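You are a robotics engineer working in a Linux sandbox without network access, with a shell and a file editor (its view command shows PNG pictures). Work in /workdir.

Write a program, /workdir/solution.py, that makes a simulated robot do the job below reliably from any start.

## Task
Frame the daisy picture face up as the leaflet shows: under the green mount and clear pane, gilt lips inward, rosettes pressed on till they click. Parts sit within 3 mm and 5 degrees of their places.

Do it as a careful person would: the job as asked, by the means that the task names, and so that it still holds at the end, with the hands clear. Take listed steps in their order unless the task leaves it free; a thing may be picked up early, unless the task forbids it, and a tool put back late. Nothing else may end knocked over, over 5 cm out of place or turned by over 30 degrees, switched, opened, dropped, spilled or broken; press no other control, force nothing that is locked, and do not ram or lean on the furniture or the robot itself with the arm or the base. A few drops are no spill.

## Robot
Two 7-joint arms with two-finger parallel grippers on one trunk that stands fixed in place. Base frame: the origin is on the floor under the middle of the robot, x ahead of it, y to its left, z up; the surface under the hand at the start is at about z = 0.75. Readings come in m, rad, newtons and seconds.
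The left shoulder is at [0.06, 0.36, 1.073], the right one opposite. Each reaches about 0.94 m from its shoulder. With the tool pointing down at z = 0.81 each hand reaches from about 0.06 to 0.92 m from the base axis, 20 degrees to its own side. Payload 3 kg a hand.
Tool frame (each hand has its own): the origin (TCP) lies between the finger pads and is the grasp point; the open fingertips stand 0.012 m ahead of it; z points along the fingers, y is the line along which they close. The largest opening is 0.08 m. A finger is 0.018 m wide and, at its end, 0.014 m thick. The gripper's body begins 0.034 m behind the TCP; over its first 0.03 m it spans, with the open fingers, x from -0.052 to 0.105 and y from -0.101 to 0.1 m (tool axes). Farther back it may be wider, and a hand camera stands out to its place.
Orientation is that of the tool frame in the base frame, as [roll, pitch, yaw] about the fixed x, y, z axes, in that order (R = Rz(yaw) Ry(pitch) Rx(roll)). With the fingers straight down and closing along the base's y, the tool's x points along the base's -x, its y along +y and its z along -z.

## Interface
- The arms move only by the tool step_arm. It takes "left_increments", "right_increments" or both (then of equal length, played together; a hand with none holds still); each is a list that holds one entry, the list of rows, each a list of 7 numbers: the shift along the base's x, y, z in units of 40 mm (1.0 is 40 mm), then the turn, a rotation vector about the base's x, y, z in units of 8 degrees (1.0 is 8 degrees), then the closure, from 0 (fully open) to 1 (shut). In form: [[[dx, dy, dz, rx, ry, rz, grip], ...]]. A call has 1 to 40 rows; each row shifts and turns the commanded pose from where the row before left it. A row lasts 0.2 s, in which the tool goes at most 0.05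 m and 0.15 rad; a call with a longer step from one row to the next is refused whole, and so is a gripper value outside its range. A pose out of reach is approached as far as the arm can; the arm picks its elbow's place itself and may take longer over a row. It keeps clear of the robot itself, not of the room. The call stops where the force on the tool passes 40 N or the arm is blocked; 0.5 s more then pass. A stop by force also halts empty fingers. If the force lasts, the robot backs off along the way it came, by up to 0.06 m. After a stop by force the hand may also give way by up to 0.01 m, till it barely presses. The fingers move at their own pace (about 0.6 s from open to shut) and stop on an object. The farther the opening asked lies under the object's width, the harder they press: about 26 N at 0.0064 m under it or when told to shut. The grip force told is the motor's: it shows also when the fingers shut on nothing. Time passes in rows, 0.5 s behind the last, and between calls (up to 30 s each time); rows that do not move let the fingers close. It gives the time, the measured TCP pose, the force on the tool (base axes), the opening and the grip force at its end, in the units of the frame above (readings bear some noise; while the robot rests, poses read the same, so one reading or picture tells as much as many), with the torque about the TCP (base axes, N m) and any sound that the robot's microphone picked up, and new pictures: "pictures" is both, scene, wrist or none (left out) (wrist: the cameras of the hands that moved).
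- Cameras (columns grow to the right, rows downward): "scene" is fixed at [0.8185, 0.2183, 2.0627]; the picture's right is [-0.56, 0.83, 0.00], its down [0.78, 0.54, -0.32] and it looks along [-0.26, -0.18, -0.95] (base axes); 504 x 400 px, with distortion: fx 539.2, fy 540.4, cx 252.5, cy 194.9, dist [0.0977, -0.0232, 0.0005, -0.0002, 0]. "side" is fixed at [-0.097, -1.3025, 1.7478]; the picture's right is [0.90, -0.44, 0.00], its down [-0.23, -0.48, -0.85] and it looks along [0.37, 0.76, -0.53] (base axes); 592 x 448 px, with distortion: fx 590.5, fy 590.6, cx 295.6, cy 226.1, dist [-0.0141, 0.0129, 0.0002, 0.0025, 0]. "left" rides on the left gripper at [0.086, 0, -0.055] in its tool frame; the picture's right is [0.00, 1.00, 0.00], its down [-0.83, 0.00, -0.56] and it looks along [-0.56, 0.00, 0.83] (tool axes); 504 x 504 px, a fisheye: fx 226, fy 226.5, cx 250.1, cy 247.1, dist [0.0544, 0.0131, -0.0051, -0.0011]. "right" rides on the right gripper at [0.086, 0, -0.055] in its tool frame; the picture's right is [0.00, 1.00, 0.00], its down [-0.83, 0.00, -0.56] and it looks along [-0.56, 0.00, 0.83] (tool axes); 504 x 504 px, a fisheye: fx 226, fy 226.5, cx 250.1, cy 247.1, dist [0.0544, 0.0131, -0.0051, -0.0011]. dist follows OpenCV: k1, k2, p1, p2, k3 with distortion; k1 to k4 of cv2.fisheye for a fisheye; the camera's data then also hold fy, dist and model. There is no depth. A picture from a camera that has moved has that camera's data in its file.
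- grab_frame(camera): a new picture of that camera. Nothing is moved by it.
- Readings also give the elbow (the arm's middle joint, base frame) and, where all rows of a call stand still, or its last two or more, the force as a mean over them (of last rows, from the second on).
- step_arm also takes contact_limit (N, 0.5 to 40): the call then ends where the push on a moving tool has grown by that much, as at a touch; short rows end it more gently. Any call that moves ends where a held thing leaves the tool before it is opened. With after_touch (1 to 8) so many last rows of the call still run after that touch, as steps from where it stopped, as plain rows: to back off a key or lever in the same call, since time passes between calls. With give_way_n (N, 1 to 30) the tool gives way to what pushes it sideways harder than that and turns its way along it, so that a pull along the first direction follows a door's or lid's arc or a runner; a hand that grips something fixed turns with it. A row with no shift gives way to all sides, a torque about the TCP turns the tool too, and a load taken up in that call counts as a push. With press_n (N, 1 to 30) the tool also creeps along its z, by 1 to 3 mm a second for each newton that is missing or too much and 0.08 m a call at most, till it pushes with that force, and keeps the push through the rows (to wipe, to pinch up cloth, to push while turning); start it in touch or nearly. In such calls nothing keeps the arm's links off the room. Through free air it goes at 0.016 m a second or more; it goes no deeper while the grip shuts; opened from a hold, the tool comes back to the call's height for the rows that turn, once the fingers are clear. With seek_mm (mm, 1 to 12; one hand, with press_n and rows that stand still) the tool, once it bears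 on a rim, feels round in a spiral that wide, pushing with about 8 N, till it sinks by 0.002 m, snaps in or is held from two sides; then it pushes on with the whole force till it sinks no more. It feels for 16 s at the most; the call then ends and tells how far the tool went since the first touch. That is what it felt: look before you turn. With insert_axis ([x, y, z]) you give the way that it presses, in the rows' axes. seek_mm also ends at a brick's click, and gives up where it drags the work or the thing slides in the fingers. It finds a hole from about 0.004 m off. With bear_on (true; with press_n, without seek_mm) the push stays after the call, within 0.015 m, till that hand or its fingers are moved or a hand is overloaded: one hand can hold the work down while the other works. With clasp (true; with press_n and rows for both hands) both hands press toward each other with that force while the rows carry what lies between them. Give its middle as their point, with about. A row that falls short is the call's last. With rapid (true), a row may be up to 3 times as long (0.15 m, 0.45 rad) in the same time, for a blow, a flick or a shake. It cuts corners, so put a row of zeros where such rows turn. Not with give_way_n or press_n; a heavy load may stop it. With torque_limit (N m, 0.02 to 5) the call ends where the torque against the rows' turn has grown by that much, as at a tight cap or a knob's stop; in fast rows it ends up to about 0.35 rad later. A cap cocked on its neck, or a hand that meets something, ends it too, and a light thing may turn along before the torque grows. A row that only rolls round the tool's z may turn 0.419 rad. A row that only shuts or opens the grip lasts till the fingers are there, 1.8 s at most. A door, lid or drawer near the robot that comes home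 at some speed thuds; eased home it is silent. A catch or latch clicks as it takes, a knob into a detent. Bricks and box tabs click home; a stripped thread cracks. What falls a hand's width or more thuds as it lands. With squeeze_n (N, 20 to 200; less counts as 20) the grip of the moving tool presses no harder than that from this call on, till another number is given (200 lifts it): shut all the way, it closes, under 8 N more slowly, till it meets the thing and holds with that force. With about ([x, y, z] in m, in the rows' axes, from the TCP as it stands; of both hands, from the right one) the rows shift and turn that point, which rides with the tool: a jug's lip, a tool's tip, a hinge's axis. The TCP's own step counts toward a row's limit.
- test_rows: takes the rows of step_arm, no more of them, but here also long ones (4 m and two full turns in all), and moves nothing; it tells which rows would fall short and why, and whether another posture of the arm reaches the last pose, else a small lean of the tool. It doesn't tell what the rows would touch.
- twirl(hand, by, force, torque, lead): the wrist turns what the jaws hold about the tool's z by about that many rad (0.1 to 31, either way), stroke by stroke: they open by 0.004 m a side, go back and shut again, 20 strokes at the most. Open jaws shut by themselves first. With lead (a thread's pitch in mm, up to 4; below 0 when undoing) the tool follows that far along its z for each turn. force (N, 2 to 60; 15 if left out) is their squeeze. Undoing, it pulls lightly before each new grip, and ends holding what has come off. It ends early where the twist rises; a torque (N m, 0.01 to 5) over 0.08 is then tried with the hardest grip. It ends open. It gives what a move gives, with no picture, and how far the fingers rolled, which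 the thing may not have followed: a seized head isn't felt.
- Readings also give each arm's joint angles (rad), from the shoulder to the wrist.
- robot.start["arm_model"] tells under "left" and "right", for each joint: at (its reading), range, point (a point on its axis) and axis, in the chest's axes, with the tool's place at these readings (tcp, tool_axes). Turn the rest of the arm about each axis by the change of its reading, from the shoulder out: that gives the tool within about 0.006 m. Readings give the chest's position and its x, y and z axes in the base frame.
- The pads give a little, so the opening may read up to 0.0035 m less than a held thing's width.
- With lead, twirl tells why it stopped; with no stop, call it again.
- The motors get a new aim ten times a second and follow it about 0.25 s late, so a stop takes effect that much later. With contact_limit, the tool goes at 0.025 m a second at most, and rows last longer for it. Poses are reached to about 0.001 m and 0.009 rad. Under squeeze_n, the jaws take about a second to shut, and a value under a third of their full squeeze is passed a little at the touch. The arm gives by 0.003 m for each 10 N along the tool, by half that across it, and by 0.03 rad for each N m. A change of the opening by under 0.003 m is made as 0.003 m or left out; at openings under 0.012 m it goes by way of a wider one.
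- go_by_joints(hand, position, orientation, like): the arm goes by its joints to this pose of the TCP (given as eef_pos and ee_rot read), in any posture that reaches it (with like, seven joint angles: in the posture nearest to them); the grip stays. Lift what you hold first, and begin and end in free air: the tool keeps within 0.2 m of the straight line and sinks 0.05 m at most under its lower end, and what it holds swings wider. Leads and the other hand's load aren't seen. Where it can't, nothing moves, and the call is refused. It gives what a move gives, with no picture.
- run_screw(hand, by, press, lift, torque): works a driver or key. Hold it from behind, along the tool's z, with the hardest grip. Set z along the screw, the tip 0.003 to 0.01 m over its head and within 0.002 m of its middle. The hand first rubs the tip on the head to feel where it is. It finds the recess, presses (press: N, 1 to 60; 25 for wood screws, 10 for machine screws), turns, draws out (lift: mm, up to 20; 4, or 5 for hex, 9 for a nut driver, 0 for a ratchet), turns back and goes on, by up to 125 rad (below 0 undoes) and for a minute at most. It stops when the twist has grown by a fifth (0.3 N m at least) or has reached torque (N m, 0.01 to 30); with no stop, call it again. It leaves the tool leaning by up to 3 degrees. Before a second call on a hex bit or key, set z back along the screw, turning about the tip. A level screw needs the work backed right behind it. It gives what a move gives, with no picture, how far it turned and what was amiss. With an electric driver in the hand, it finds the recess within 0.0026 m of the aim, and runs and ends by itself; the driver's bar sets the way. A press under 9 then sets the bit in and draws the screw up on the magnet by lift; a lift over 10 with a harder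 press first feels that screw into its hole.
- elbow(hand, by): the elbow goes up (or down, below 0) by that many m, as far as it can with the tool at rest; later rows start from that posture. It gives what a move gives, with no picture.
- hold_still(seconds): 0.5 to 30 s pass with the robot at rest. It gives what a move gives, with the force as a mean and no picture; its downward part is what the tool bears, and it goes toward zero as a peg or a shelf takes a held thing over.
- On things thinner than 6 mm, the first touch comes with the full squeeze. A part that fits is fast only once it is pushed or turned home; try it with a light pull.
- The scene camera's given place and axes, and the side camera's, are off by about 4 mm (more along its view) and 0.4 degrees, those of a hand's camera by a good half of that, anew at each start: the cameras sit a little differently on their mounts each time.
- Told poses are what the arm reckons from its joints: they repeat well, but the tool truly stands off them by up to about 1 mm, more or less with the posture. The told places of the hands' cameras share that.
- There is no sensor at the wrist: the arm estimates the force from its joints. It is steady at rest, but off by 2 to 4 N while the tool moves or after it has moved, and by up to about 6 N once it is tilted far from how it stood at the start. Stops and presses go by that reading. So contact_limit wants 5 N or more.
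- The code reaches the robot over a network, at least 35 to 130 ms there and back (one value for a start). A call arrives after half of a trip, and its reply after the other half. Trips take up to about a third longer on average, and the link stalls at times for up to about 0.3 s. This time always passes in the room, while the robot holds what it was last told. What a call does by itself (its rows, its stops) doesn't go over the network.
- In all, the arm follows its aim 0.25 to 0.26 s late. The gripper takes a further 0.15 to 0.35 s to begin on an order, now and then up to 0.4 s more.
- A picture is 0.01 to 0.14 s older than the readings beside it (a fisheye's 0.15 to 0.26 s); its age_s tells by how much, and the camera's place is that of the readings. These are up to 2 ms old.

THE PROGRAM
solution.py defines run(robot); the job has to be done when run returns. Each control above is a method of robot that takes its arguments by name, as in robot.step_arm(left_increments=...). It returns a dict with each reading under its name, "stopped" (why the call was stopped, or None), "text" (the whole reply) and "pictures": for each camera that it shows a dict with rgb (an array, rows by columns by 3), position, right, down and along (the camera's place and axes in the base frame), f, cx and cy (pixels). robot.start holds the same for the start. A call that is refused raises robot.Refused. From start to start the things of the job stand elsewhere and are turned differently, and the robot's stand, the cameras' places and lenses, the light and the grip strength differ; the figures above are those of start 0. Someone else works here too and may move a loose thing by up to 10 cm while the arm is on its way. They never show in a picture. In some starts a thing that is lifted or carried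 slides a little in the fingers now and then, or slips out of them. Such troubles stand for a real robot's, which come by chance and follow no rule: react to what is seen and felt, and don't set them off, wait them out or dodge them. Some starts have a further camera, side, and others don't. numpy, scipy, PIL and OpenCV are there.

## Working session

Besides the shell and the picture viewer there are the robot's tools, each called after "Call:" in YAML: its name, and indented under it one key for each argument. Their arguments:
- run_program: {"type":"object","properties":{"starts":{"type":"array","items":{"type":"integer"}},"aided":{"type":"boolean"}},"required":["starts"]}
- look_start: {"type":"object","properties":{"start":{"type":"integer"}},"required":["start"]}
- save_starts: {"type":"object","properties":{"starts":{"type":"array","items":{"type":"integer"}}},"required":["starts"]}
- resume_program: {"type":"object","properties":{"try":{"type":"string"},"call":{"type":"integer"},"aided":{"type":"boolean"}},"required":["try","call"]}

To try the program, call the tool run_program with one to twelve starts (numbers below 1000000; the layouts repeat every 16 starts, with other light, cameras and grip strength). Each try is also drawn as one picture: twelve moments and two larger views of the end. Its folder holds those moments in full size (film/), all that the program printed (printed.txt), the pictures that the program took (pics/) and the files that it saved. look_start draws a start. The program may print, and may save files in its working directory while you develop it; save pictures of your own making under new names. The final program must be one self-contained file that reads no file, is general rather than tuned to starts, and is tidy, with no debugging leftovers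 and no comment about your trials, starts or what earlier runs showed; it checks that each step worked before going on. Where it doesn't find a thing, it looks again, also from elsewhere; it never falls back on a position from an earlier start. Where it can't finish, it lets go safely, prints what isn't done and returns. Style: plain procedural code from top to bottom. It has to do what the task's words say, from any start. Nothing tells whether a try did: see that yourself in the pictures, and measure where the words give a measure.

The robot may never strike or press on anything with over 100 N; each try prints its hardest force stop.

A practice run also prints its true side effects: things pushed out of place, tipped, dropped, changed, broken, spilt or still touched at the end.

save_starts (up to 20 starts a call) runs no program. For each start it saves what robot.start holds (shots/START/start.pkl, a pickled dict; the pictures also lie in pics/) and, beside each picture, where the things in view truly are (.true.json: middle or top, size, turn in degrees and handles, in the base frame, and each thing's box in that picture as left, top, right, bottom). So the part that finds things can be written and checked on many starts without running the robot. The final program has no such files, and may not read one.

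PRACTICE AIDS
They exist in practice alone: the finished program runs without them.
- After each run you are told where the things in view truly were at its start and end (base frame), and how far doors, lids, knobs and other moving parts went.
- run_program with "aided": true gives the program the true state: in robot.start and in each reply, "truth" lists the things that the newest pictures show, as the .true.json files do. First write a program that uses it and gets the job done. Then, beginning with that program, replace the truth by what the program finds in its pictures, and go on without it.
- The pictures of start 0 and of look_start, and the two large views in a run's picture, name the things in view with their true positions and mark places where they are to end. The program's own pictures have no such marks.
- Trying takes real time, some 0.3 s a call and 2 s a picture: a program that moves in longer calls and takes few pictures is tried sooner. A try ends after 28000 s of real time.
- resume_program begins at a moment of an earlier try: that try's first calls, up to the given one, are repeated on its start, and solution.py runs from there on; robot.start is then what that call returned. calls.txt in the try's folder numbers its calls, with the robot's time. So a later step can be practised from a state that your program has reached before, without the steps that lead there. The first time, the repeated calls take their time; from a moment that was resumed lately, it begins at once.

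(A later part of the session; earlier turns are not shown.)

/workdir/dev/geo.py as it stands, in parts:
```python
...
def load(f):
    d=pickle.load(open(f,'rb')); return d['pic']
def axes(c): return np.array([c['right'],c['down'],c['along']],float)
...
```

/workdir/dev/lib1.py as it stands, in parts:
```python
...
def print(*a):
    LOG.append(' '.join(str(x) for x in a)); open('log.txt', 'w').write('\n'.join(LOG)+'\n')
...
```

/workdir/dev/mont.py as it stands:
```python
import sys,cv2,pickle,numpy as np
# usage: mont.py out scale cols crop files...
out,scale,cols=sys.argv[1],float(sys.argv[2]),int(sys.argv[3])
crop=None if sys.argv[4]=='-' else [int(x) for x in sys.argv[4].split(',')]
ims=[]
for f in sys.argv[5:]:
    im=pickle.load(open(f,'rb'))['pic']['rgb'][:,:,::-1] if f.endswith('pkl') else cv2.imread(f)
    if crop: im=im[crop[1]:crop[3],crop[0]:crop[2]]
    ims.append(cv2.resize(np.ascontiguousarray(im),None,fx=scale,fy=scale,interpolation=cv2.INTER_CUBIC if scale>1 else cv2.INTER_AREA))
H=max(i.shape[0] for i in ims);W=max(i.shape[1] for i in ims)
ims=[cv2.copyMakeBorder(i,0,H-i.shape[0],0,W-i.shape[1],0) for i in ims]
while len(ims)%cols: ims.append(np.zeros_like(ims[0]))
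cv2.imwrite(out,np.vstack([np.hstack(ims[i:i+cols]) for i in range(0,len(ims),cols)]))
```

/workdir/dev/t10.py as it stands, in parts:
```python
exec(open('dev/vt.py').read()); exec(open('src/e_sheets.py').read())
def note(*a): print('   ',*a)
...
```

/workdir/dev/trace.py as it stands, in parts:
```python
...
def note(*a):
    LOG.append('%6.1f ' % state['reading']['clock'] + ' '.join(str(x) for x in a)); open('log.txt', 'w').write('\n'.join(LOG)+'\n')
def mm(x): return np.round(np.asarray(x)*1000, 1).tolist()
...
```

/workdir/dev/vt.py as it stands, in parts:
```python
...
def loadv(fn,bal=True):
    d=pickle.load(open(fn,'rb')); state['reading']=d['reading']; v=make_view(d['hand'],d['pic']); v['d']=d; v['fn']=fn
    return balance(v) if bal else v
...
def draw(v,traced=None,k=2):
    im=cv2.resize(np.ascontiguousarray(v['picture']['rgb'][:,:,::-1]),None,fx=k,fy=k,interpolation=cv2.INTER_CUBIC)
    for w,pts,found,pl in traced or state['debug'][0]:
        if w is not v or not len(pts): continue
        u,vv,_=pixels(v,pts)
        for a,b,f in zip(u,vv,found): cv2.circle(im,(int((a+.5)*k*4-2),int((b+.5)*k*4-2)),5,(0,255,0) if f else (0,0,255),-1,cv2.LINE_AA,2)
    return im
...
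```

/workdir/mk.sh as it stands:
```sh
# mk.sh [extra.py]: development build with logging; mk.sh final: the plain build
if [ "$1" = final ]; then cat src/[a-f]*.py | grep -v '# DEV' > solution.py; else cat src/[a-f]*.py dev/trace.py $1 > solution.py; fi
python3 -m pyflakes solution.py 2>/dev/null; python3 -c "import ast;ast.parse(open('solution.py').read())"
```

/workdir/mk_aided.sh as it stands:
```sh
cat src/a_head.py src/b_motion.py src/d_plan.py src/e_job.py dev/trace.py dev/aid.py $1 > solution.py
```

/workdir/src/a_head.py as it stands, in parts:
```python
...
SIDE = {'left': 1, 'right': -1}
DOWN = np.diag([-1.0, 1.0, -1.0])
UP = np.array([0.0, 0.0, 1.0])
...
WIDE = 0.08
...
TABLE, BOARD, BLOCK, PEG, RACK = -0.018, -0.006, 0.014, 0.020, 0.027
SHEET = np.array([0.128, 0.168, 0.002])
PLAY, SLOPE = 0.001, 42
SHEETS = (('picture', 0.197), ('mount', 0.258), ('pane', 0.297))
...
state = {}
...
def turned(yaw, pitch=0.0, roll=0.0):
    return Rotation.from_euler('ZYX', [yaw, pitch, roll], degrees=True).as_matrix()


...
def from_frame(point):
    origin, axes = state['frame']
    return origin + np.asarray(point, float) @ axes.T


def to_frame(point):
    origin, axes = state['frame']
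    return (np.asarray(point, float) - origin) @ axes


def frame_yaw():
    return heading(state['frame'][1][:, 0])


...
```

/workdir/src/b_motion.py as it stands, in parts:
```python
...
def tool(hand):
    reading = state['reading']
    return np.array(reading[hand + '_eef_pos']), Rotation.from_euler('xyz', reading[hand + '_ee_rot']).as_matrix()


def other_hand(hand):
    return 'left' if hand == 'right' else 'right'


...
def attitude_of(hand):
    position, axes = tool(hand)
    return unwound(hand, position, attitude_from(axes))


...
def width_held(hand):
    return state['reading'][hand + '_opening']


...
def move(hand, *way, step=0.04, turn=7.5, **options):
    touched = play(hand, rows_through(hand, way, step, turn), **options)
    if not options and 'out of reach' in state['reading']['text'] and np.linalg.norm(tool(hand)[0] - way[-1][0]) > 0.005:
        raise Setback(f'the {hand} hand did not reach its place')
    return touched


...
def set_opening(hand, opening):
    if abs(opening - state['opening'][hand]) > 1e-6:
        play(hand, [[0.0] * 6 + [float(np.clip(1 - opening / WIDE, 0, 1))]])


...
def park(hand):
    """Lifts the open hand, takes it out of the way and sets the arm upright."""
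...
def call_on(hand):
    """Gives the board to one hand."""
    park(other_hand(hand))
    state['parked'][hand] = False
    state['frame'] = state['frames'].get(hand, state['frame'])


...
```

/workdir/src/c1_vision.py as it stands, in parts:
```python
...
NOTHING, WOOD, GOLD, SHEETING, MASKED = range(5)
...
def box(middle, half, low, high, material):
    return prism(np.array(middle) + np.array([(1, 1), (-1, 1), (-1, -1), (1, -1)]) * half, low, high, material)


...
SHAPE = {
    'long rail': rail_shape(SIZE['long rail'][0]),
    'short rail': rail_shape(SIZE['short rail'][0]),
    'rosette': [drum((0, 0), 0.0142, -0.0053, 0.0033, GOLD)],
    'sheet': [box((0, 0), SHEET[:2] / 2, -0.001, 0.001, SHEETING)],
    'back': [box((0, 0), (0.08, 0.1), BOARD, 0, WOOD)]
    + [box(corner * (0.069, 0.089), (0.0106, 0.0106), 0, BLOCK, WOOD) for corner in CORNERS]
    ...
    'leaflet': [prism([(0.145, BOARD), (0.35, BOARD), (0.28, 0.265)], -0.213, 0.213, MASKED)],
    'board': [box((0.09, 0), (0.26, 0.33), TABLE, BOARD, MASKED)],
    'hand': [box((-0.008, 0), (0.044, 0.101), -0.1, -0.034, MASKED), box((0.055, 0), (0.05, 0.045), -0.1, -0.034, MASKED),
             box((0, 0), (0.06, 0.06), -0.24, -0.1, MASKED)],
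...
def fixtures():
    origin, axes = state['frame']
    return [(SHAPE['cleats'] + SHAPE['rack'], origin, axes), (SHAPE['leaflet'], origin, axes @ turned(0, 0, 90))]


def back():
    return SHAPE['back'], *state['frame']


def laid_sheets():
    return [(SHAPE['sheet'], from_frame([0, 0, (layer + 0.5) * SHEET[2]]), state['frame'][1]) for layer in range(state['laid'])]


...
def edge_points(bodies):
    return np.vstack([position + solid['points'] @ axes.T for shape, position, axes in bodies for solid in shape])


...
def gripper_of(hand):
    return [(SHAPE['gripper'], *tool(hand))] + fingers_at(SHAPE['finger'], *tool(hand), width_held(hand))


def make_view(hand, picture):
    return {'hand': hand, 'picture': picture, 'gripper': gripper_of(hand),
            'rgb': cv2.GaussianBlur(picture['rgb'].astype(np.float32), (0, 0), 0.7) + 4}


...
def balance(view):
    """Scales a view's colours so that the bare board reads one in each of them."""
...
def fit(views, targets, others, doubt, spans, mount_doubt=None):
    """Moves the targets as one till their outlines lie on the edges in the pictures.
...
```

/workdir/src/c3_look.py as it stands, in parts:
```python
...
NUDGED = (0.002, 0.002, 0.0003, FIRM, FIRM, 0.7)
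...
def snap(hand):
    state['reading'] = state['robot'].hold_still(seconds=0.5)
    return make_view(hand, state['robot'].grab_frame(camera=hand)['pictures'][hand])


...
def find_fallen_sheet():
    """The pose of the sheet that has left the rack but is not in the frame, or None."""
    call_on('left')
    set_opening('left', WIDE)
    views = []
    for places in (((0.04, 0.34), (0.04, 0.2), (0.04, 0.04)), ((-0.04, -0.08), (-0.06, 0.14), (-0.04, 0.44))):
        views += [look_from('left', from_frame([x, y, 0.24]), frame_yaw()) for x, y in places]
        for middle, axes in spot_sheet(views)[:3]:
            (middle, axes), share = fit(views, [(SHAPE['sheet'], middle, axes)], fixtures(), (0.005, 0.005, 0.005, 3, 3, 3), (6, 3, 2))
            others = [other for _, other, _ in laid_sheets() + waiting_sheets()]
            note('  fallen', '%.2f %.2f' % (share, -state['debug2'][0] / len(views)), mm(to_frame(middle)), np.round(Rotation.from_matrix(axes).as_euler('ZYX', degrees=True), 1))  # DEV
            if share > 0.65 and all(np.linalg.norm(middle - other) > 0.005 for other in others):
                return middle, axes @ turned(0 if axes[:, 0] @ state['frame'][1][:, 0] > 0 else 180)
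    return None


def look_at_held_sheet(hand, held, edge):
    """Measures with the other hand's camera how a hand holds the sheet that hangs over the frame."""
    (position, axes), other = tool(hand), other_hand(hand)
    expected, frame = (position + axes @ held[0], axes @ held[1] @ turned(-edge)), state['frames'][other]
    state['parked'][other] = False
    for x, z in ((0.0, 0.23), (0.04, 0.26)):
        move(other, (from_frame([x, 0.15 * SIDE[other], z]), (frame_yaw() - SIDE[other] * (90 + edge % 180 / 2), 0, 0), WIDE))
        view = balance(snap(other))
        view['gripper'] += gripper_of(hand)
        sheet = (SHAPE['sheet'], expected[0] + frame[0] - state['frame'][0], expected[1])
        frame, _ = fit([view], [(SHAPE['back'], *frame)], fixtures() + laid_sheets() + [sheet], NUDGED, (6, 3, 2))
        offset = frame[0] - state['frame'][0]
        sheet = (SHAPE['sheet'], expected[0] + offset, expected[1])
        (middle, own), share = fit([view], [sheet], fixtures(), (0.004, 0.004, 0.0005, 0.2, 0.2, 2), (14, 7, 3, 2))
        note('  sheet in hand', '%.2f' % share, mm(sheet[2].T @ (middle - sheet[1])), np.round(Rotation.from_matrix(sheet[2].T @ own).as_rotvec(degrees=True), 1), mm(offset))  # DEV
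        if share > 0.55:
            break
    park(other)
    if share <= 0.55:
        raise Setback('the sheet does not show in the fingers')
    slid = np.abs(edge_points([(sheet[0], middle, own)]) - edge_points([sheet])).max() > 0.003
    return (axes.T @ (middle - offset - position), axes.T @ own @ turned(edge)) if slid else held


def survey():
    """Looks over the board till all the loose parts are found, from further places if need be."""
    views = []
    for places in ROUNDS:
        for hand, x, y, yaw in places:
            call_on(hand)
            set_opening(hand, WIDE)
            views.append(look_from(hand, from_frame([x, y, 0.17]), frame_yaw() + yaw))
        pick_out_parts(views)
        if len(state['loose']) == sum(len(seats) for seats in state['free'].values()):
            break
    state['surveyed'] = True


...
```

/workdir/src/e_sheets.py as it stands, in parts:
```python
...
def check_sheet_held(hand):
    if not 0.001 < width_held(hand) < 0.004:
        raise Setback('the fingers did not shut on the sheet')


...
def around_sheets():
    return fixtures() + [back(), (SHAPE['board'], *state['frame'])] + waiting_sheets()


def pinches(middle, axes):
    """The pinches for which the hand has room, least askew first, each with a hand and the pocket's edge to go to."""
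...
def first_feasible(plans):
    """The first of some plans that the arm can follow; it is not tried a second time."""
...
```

View /workdir/pics/m21.png

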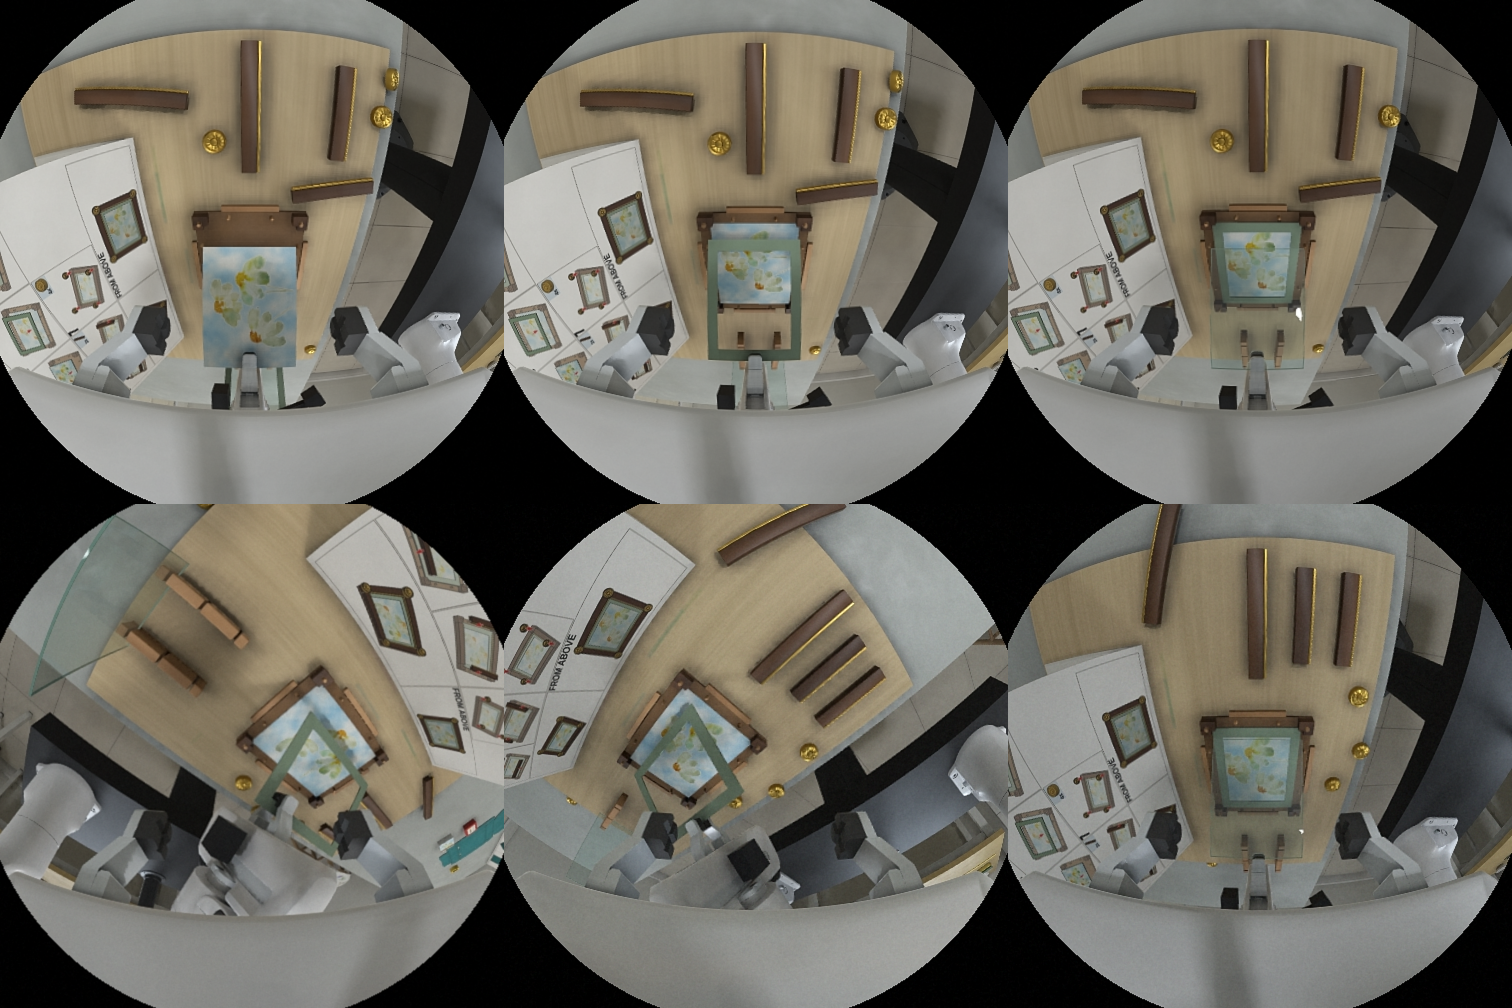

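```bash
cd /workdir && ls runs/021_start108/*look_at_part* | sed -n '7,14p'; python3 dev/mont.py pics/m21.png 1 3 - $(ls runs/021_start108/*look_at_part*.pkl | sed -n '7,12p'); python3 - <<'EOF'
import pickle
L=pickle.load(open('/workdir/dev/layouts.pkl','rb'))
print(type(L), list(L)[:3] if isinstance(L,dict) else len(L))
x=L[12]; print(x if not isinstance(x,list) else x[:2])
EOF
```

```text
runs/021_start108/031_look_at_part.pkl
runs/021_start108/032_look_at_part.pkl
runs/021_start108/033_look_at_part.pkl
runs/021_start108/034_look_at_part.pkl
runs/021_start108/042_look_at_part.pkl
runs/021_start108/043_look_at_part.pkl
runs/021_start108/044_look_at_part.pkl
runs/021_start108/045_look_at_part.pkl
<class 'dict'> [0, 1, 2]
[{'name': 'frame back', 'centre': [0.525, -0.08, 0.775], 'size': [0.2, 0.16, 0.026], 'yaw': -90.0, 'tilt': 0, 'foot_top_z': [0.762, 0.788], 'box': [7, 24, 191, 180]}, {'name': 'finished daisy picture', 'centre': [0.515, 0.119, 0.851], 'size': [0.168, 0.128, 0.002], 'yaw': 90.0, 'tilt': 91, 'foot_top_z': [0.767, 0.935], 'box': [217, -30, 247, 149]}]
```

View /workdir/pics/m21.png

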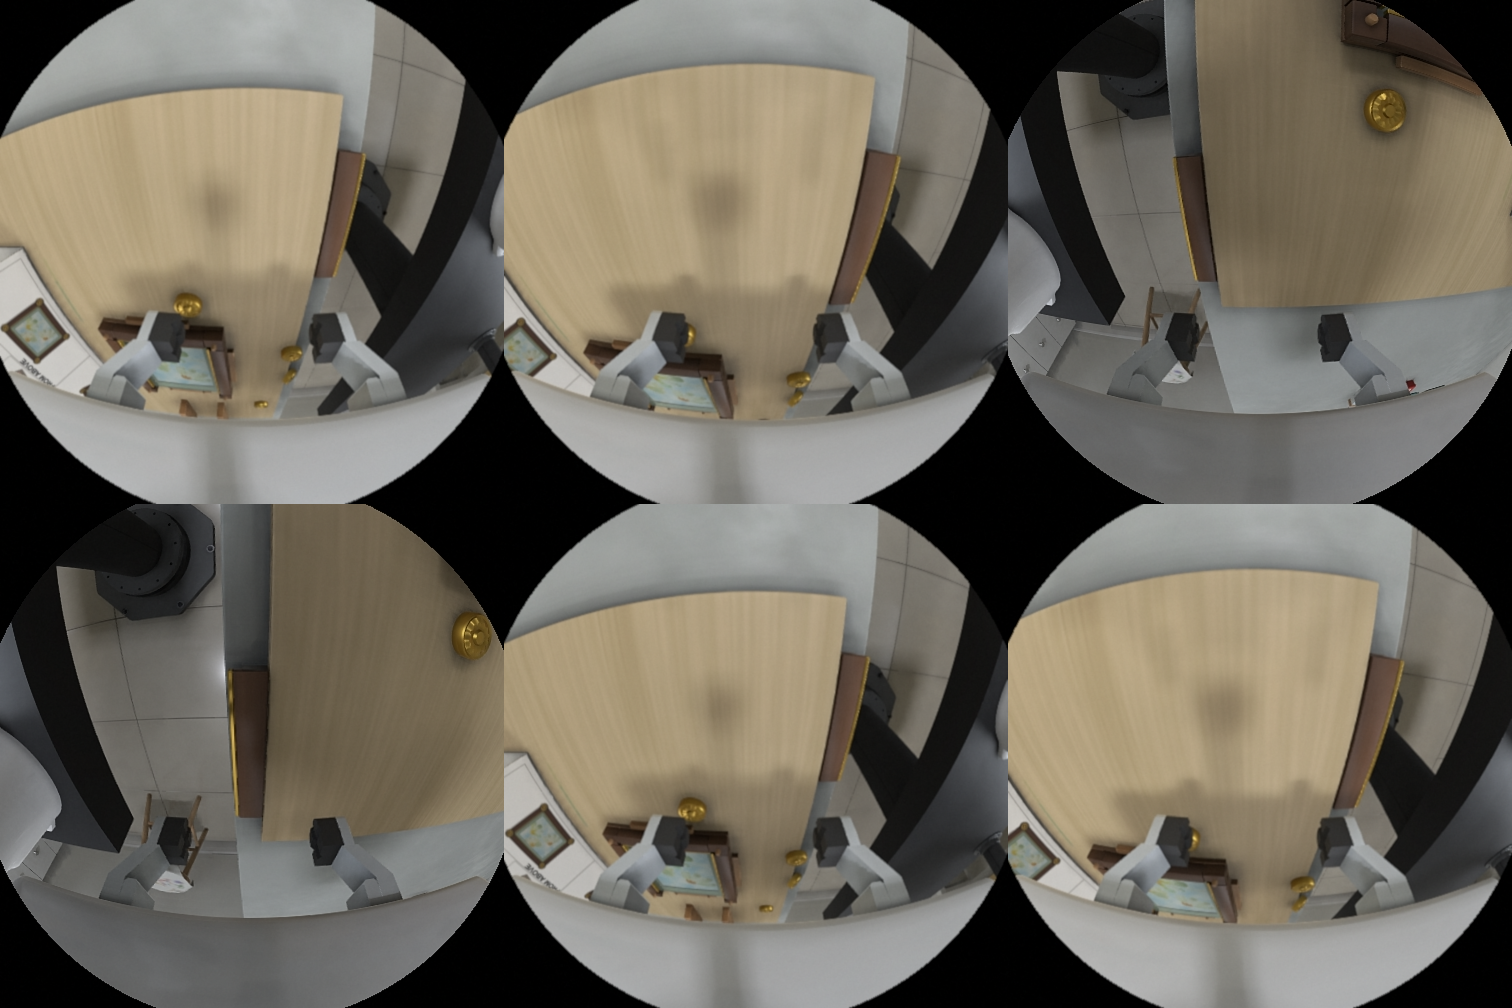

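```bash
cd /workdir && cat > dev/t14.py <<'EOF'
exec(open('dev/vt.py').read())
def ring(band):
    return [box((s*(0.064-band/2),0),(band/2,0.084),-0.001,0.001,SHEETING) for s in (1,-1)]+[box((0,s*(0.084-band/2)),(0.064,band/2),-0.001,0.001,SHEETING) for s in (1,-1)]
for run in ('runs/021_start109','runs/021_start111','runs/021_start115','runs/016_start100'):
    for f in sorted(glob.glob(run+'/*_look_at_held_sheet.pkl')):
        d=pickle.load(open(f,'rb')); state.update(d['state'])
        if state['laid']!=1: continue
        v=loadv(f); v['gripper']+=gripper_of('left')
        p,A=tool('left'); own=DOWN@turned(0,0,90); off=state['frames']['right'][0]-state['frame'][0]
        for band in (0.012,0.013,0.014,0.015,0.016):
            out=[]
            for dy in (0,-0.006,-0.012):
                sheet=(ring(band),p+A@(own@[0,-0.072,0])+off,A@own)
                (m,o),sh=fit([v],[(sheet[0],sheet[1]+dy*sheet[2][:,1],sheet[2])],fixtures(),(0.004,0.004,0.0005,0.2,0.2,2),(8,4,2))
                out.append('%s %.2f rms %.2f'%(np.round(sheet[2].T@(m-sheet[1])*1e3,1)[:2],sh,np.sqrt(np.mean(np.minimum(state['debug'][1]**2,1)))))
            print(run[-3:],band,' | '.join(out))
EOF
python3 dev/t14.py
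```

```text
109 0.012 [2.4 4.3] 0.56 rms 0.65 | [  2.6 -12.7] 0.71 rms 0.56 | [  2.6 -12.7] 0.72 rms 0.56
109 0.013 [2.5 3.7] 0.59 rms 0.53 | [  2.6 -12.6] 0.74 rms 0.48 | [  2.5 -12.7] 0.74 rms 0.45
109 0.014 [2.5 3.5] 0.57 rms 0.49 | [  2.6 -12.7] 0.78 rms 0.48 | [  2.6 -12.7] 0.78 rms 0.48
109 0.015 [2.4 3. ] 0.61 rms 0.52 | [  2.5 -12.8] 0.83 rms 0.55 | [  2.5 -12.8] 0.83 rms 0.54
109 0.016 [2.3 3.3] 0.51 rms 0.66 | [  2.4 -12.7] 0.71 rms 0.59 | [  2.4 -12.7] 0.70 rms 0.59
111 0.012 [ 2.1 -0.4] 0.77 rms 0.52 | [ 2.1 -0.4] 0.77 rms 0.52 | [ 2.  -0.5] 0.78 rms 0.52
111 0.013 [ 2.1 -0.4] 0.80 rms 0.44 | [ 2.1 -0.5] 0.80 rms 0.42 | [ 2.  -0.6] 0.79 rms 0.37
111 0.014 [ 2.1 -0.5] 0.85 rms 0.43 | [ 2.1 -0.5] 0.85 rms 0.42 | [ 2.1 -0.7] 0.84 rms 0.38
111 0.015 [ 2.1 -0.7] 0.86 rms 0.52 | [ 2.1 -0.7] 0.87 rms 0.52 | [ 2.1 -0.8] 0.86 rms 0.50
111 0.016 [ 2.  -0.6] 0.70 rms 0.57 | [ 2.  -0.6] 0.69 rms 0.57 | [ 2.  -0.6] 0.70 rms 0.57
115 0.012 [0.3 0.2] 0.80 rms 0.46 | [0.3 0.2] 0.80 rms 0.46 | [0.3 0.1] 0.80 rms 0.46
115 0.013 [0.4 0.1] 0.81 rms 0.44 | [0.3 0.1] 0.81 rms 0.43 | [0.4 0.1] 0.81 rms 0.39
115 0.014 [0.3 0.1] 0.85 rms 0.45 | [0.3 0.1] 0.85 rms 0.45 | [ 0.3 -0. ] 0.84 rms 0.43
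115 0.015 [0.2 0. ] 0.87 rms 0.55 | [0.2 0. ] 0.88 rms 0.55 | [  0.2 -15. ] 0.66 rms 0.54
115 0.016 [0.2 0.1] 0.74 rms 0.55 | [0.2 0.1] 0.74 rms 0.55 | [  0.2 -15.7] 0.53 rms 0.64
100 0.012 [ 0.3 -0.1] 0.77 rms 0.53 | [ 0.3 -0.2] 0.77 rms 0.52 | [ 0.1 -8.6] 0.62 rms 0.57
100 0.013 [ 0.2 -0.2] 0.79 rms 0.45 | [ 0.2 -0.2] 0.80 rms 0.45 | [ 0.2 -8.7] 0.63 rms 0.44
100 0.014 [ 0.3 -0.3] 0.82 rms 0.45 | [ 0.3 -0.3] 0.83 rms 0.44 | [ 0.3 -9.1] 0.63 rms 0.42
100 0.015 [ 0.3 -0.2] 0.90 rms 0.51 | [ 0.3 -0.2] 0.90 rms 0.51 | [ 0.4 -9.4] 0.63 rms 0.50
100 0.016 [ 0.3 -0.4] 0.71 rms 0.58 | [ 0.3 -0.4] 0.71 rms 0.58 | [ 0.4 -9.4] 0.47 rms 0.65
```

```bash
cd /workdir && cat > dev/t15.py <<'EOF'
exec(open('dev/vt.py').read())
ims=[]
for f in ('runs/021_start118/063_look_at_held_sheet.pkl','runs/021_start118/064_look_at_held_sheet.pkl','runs/021_start109/050_look_at_held_sheet.pkl'):
    d=pickle.load(open(f,'rb')); state.update(d['state'])
    v=loadv(f); v['gripper']+=gripper_of('left')
    p,A=tool('left'); own=DOWN@turned(0,0,90); off=state['frames']['right'][0]-state['frame'][0]
    sheet=(SHAPE['sheet'],p+A@(own@[0,-0.072,0])+off,A@own)
    (m,o),sh=fit([v],[sheet],fixtures(),(0.004,0.004,0.0005,0.2,0.2,2),(4,3,2))
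    im=draw(v,k=3)[560:1200,540:980]; 
    g=np.log(v['rgb'][...,1]/v['rgb'][...,0]); g=cv2.resize(np.clip(g*500+100,0,255).astype(np.uint8),None,fx=3,fy=3,interpolation=cv2.INTER_CUBIC)[560:1200,540:980]
    ims.append(np.vstack([im,cv2.cvtColor(g,cv2.COLOR_GRAY2BGR)])); print(sh)
cv2.imwrite('pics/t15.png',np.hstack(ims))
EOF
python3 dev/t15.py
```

```text
0.5
0.5414012738853503
0.9014084507042254
```

View /workdir/pics/t15.png

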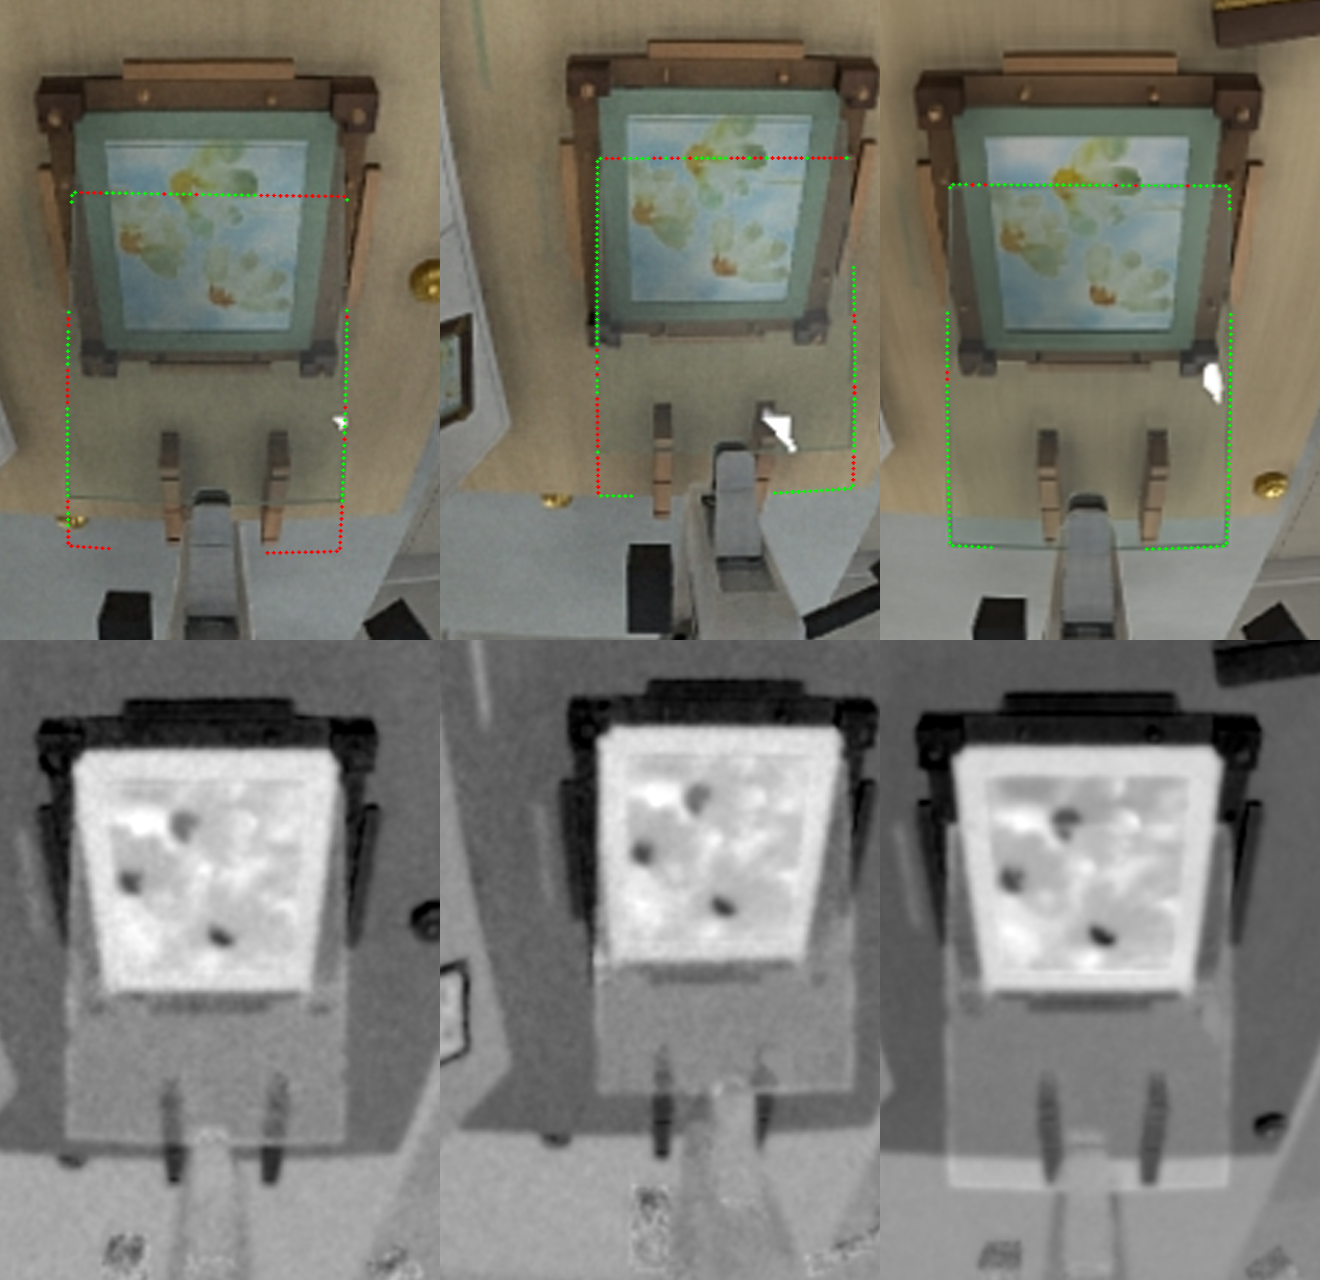

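```bash
cd /workdir && python3 - <<'EOF'
def sub(f,a,b):
    s=open(f).read(); assert s.count(a)==1,(f,a,s.count(a)); open(f,'w').write(s.replace(a,b))
sub('src/a_head.py',"PLAY, SLOPE = 0.001, 42","PLAY, BAND, SLOPE = 0.001, 0.014, 42")
sub('src/c1_vision.py',"""    'back': [box""","""    'mount': [box(side * (SHEET[:2] - BAND) / 2, np.where(side, BAND, SHEET[:2]) / 2, -0.001, 0.001, SHEETING)
              for side in np.array([(1, 0), (-1, 0), (0, 1), (0, -1)])],
    'back': [box""")
sub('src/c1_vision.py',"TABLE, BOARD, MASKED)],\n    'hand'","TABLE, BOARD, NOTHING)],\n    'hand'")
sub('src/c1_vision.py',"def laid_sheets():","""def board():
    return SHAPE['board'], *state['frame']


def next_sheet(middle, axes):
    return SHAPE.get(SHEETS[state['laid']][0], SHAPE['sheet']), middle, axes


def laid_sheets():""")
sub('src/e_sheets.py',"[back(), (SHAPE['board'], *state['frame'])]","[back(), board()]")
s=open('src/c3_look.py').read()
a=s.index('def look_at_held_sheet'); b=s.index('def survey')
s=s[:a]+'''def fit_held_sheet(view, middle, axes, edge):
    """The pose of a sheet that may have slid in the fingers, and the share of its outline seen."""
    slides = [axes @ turned(edge) @ [x, y, 0] for x in (0, 0.009, -0.009) for y in (0, -0.007, -0.014, -0.021, 0.007)]
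    fits = [fit([view], [next_sheet(middle + by, axes)], fixtures(), (0.004, 0.004, 0.0005, 0.2, 0.2, 3), (12, 6, 3, 2)) for by in slides]
    return max(fits, key=lambda found: found[1])


def look_at_held_sheet(hand, held, edge):
    """Measures with the other hand's camera how a hand holds the sheet that hangs over the frame."""
    (position, axes), other = tool(hand), other_hand(hand)
    expected, frame = (position + axes @ held[0], axes @ held[1] @ turned(-edge)), state['frames'][other]
    state['parked'][other] = False
    for x, z in ((0.0, 0.23), (0.04, 0.26)):
        move(other, (from_frame([x, 0.15 * SIDE[other], z]), (frame_yaw() - SIDE[other] * (90 + edge % 180 / 2), 0, 0), WIDE))
        view = balance(snap(other))
        view['gripper'] += gripper_of(hand)
        hiding = fixtures() + laid_sheets() + [next_sheet(expected[0] + frame[0] - state['frame'][0], expected[1])]
        frame, _ = fit([view], [(SHAPE['back'], *frame)], hiding, NUDGED, (6, 3, 2))
        offset = frame[0] - state['frame'][0]
        (middle, own), share = fit_held_sheet(view, expected[0] + offset, expected[1], edge)
        note('  sheet in hand', '%.2f' % share, mm(turned(-edge) @ expected[1].T @ (middle - offset - expected[0])), np.round(Rotation.from_matrix(expected[1].T @ own).as_rotvec(degrees=True), 1), mm(offset))  # DEV
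        if share > 0.65:
            break
    park(other)
    check_sheet_held(hand)
    slid = np.abs(edge_points([next_sheet(middle - offset, own)]) - edge_points([next_sheet(*expected)])).max() > 0.003
    return (axes.T @ (middle - offset - position), axes.T @ own @ turned(edge)) if slid and share > 0.5 else held


'''+s[b:]
s=s.replace("fit(views, [(SHAPE['sheet'], middle, axes)], fixtures(), (0.005","fit(views, [next_sheet(middle, axes)], fixtures(), (0.005")
open('src/c3_look.py','w').write(s)
EOF
cat > dev/t13.py <<'EOF'
exec(open('dev/vt.py').read())
for run in sorted(glob.glob('runs/016_start*')+glob.glob('runs/021_start*')):
    out=[]
    for f in sorted(glob.glob(run+'/*_look_at_held_sheet.pkl')):
        d=pickle.load(open(f,'rb')); state.update(d['state'])
        if d['hand']!='right': continue
        v=loadv(f); v['gripper']+=gripper_of('left'); t0=time.time()
        p,A=tool('left'); own=DOWN@turned(0,0,90); frame=state['frames']['right']
        if abs(attitude_of('left')[0])>10: continue
        ex=(p+A@(own@[0,-0.072,0]),A@own)
        frame,_=fit([v],[(SHAPE['back'],*frame)],fixtures()+laid_sheets()+[next_sheet(ex[0]+frame[0]-state['frame'][0],ex[1])],NUDGED,(6,3,2))
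        off=frame[0]-state['frame'][0]
        (m,o),sh=fit_held_sheet(v,ex[0]+off,ex[1],0)
        out.append('%d %s %4.1f %.2f'%(state['laid'],np.round(ex[1].T@(m-off-ex[0])*1e3,1)[:2],Rotation.from_matrix(ex[1].T@o).as_rotvec(degrees=True)[2],sh))
    print(run[-3:],' | '.join(out),'%.1fs'%(time.time()-t0))
EOF
python3 dev/t13.py
```

```text
100 0 [-0.4  0.7]  0.1 0.99 | 1 [0.2 0.2] -0.2 0.83 | 2 [0.4 1.3]  0.3 0.73 0.7s
101 0 [-1.1 -0.7] -0.6 0.98 | 1 [-0.2 -1. ]  0.3 0.84 | 2 [-1.  -0.4] -0.4 0.74 0.7s
102 0 [-0.5 -2.3] -0.1 1.00 | 1 [ 0.2 -1.6] -0.2 0.88 | 2 [-0.1  0.3] -0.1 0.76 0.7s
103 0 [ 0.5 -1. ]  0.2 1.00 | 1 [-0.1 -1. ]  0.4 0.82 | 2 [0.4 0.2]  0.3 0.79 0.8s
104 0 [ 0.  -1.1]  0.2 0.97 | 1 [ 0.4 -0.3]  0.1 0.87 | 2 [-0.5  0.7]  0.2 0.73 0.7s
105 0 [ 0.2 -1.6]  0.0 0.99 | 1 [-0.7 -0.7] -0.2 0.84 | 2 [-0.6 -0.5] -0.1 0.77 0.7s
106 0 [-0.3 -0.1] -0.0 0.99 | 1 [ 0.1 -0.1] -0.0 0.83 | 2 [ 0.3 -0.5]  0.2 0.72 0.7s
107 0 [ 0.3 -0.6] -0.1 0.99 | 1 [-0.2  0.3] -0.0 0.83 | 2 [ 0.8 -1. ] -0.2 0.84 0.6s
108 0 [-0.6 -1.5] -0.1 0.99 | 1 [-0.7 -1.3] -0.5 0.83 | 2 [-0.6 -1.4] -0.2 0.76 0.7s
109 0 [ 0.1 -0.3] -0.1 1.00 | 1 [  1.9 -12.7] -0.0 0.79 | 2 [ 0.  -0.9] -0.0 0.90 0.6s
110 0 [-0.4 -0.9] -0.3 0.99 | 1 [ 0.3 -0.2] -0.2 0.85 | 2 [ 1.2 -0.3]  0.4 0.77 0.7s
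111 0 [ 0.2 -0.6] -0.3 0.99 | 1 [ 1.1 -0.4]  0.2 0.85 | 2 [1.4 0.6]  0.0 0.82 0.7s
112 0 [-0.8 -0.7]  0.0 0.99 | 1 [ 0.7 -0. ]  0.5 0.85 | 2 [0.  0.5]  0.2 0.73 0.7s
113 0 [-0.5 -1. ] -0.2 0.98 | 1 [-0.1 -0.8] -0.1 0.83 | 2 [0.6 0.7] -0.1 0.73 0.7s
114 0 [ 0.2 -1.3]  0.4 0.97 | 1 [-0.2 -0.3] -0.1 0.88 | 2 [-0.2 -0.7]  0.1 0.68 0.7s
115 0 [-0.  -0.1]  0.1 1.00 | 1 [0.2 0.4]  0.3 0.85 | 2 [-1.6  1.6] -0.2 0.78 0.8s
116 0 [-0.5 -0.7] -0.0 0.99 | 1 [-0.2 -0.3]  0.3 0.81 | 2 [-0.3 -0.8]  0.2 0.74 0.7s
117 0 [-0.9 -2. ]  0.1 0.98 | 1 [-0.2 -1.1]  0.3 0.80 | 2 [-0.4 -1. ]  0.0 0.65 0.7s
118 0 [-0.6 -0.7] -0.0 1.00 | 2 [  1.9 -21.1] -0.3 0.78 | 2 [  1.3 -20.8] -0.7 0.74 0.7s
122 0 [-0.2 -1. ]  0.1 0.99 | 1 [-1.  -0.4] -0.3 0.83 | 2 [0.8 0. ]  0.3 0.74 0.7s
```

```bash
cd /workdir && cat > dev/x4.py <<'EOF'
# resume harness: loads the state saved with the last pictures of a try
import glob, json
def load_moment(robot, run, last):
    fs = [f for f in sorted(glob.glob('/workdir/runs/%s/*.pkl' % run)) if int(f.split('/')[-1][:3]) <= last][-3:]
    views = []
    for f in fs:
        d = pickle.load(open(f, 'rb')); state.update(d['state'], reading=d['reading'], robot=robot); state.setdefault('upset', False)
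        views.append(balance(make_view(d['hand'], d['pic'])))
    state['reading'] = robot.hold_still(seconds=0.5)
    return views
def tell(what, hand=None):
    r = state['robot'].grab_frame(camera='scene')
    name = ('finished daisy picture', 'window mount', 'acrylic pane')[min(state['laid'], 2)]
    t = [(mm(to_frame(t['centre'])), t['yaw'], t['tilt'], t['foot_top_z']) for t in r.get('truth') or [] if t['name'] == name]
    print(what, t, *([mm(width_held(hand)), state['reading'][hand + '_contact_force']] if hand else []))
def watch(hand, point, yaw):
    state['parked'][hand] = False
    move(hand, (point, (yaw, 0, 0), WIDE))
EOF
cat > dev/x5.py <<'EOF'
def run(robot):
    views = load_moment(robot, '020_start0', 14)
    pose = from_frame([-0.0005, 0.0651, 0.0129]), turned(0.4, -0.4, 7.8)
    tell('start')
    park('left')
    plan = first_feasible(pinches(*pose)); hand = plan['hand']; print(plan['option'], hand)
    measured_in = state['frame'][0]
    call_on(hand)
    offset = state['frame'][0] - measured_in
    high, near, at_edge = ((position + offset, *rest) for position, *rest in plan['approach'])
    move(hand, high)
    move(hand, (near[0] + 0.02 * UP, *near[1:]), step=0.02)
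    move(hand, near, at_edge, step=0.005, contact_limit=9)
    tell('at edge %s' % mm(tool(hand)[0] - at_edge[0]), hand); snap(hand)
    for w in (0.026, 0.022, 0.018, 0.012, 0.0):
        set_opening(hand, w); tell('closed to %s' % w, hand); snap(hand)
EOF
sh mk.sh "dev/x4.py dev/x5.py"
```

```text
(no output)
```

Call:
resume_program:
  try: "020_start0"
  call: 70
  aided: true

```text
start 0: the program ran to its end; ended at 165 s after 30 calls; force stops 0; side effects: fr picture is still touched; picture: runs/022_start0/film.png
truly, at the start (base frame, m): frame back middle [0.625, -0.03, 0.775], turned -90.0 degrees; finished daisy picture middle [0.615, 0.169, 0.851], turned 90.0 degrees; window mount middle [0.615, 0.224, 0.851], turned -90.0 degrees; acrylic pane middle [0.615, 0.269, 0.851], turned 90.0 degrees; long frame rail middle [0.68, -0.265, 0.769], turned -90.0 degrees; long frame rail middle [0.518, -0.358, 0.769], turned 176.0 degrees; short frame rail middle [0.563, -0.221, 0.769], turned -100.0 degrees; short frame rail middle [0.515, -0.265, 0.769], turned -90.0 degrees; corner rosette middle [0.446, 0.095, 0.763], turned -108.0 degrees; corner rosette middle [0.447, -0.065, 0.764], turned 141.0 degrees; corner rosette middle [0.634, -0.236, 0.768], turned 4.0 degrees; corner rosette middle [0.467, -0.182, 0.768], turned 103.0 degrees; framing drawing board middle [0.715, -0.03, 0.773], turned -90.0 degrees; leaflet middle [0.872, -0.03, 0.895], turned -90.0 degrees
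truly, at the end (base frame, m): frame back middle [0.625, -0.029, 0.775], turned -91.0 degrees; finished daisy picture middle [0.628, 0.034, 0.782], turned -92.0 degrees; window mount middle [0.615, 0.225, 0.851], turned -90.0 degrees; acrylic pane middle [0.615, 0.269, 0.851], turned 90.0 degrees; long frame rail middle [0.68, -0.265, 0.769], turned -90.0 degrees; long frame rail middle [0.518, -0.358, 0.769], turned 176.0 degrees; short frame rail middle [0.563, -0.221, 0.769], turned -100.0 degrees; short frame rail middle [0.515, -0.265, 0.769], turned -90.0 degrees; corner rosette middle [0.446, 0.095, 0.763], turned -108.0 degrees; corner rosette middle [0.447, -0.065, 0.764], turned 141.0 degrees; corner rosette middle [0.634, -0.236, 0.768], turned 4.0 degrees; corner rosette middle [0.467, -0.182, 0.768], turned 103.0 degrees; framing drawing board middle [0.715, -0.03, 0.773], turned -90.0 degrees; leaflet middle [0.872, -0.03, 0.895], turned -90.0 degrees
start [([-0.9, 66.6, 12.4], -90.0, 8, [0.768, 0.793])]
(90, [np.float64(0.0504), 1, 64, 0.0115]) right
at edge [0.4, -0.4, 0.9] [([-1.4, 67.0, 13.0], -90.0, 8, [0.768, 0.793])] 36.9 [-1.0, 1.6, -1.8]
closed to 0.026 [([-0.4, 67.0, 13.0], -90.0, 8, [0.768, 0.793])] 25.8 [-0.9, 1.5, -2.5]
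closed to 0.022 [([1.6, 66.0, 13.0], -91.0, 7, [0.77, 0.792])] 22.0 [-1.3, 1.5, -2.3]
closed to 0.018 [([2.6, 65.0, 14.0], -92.0, 5, [0.774, 0.79])] 18.6 [-1.4, 2.1, -2.0]
closed to 0.012 [([2.6, 65.0, 14.0], -92.0, 6, [0.772, 0.791])] 16.0 [-3.3, 2.3, -0.9]
closed to 0.0 [([2.6, 65.0, 14.0], -92.0, 6, [0.773, 0.792])] 14.8 [-6.2, 0.7, 2.7]
```

```bash
cd /workdir && python3 dev/mont.py pics/m21.png 2.2 3 150,230,370,420 runs/022_start0/*.pkl
```

```text
(no output)
```

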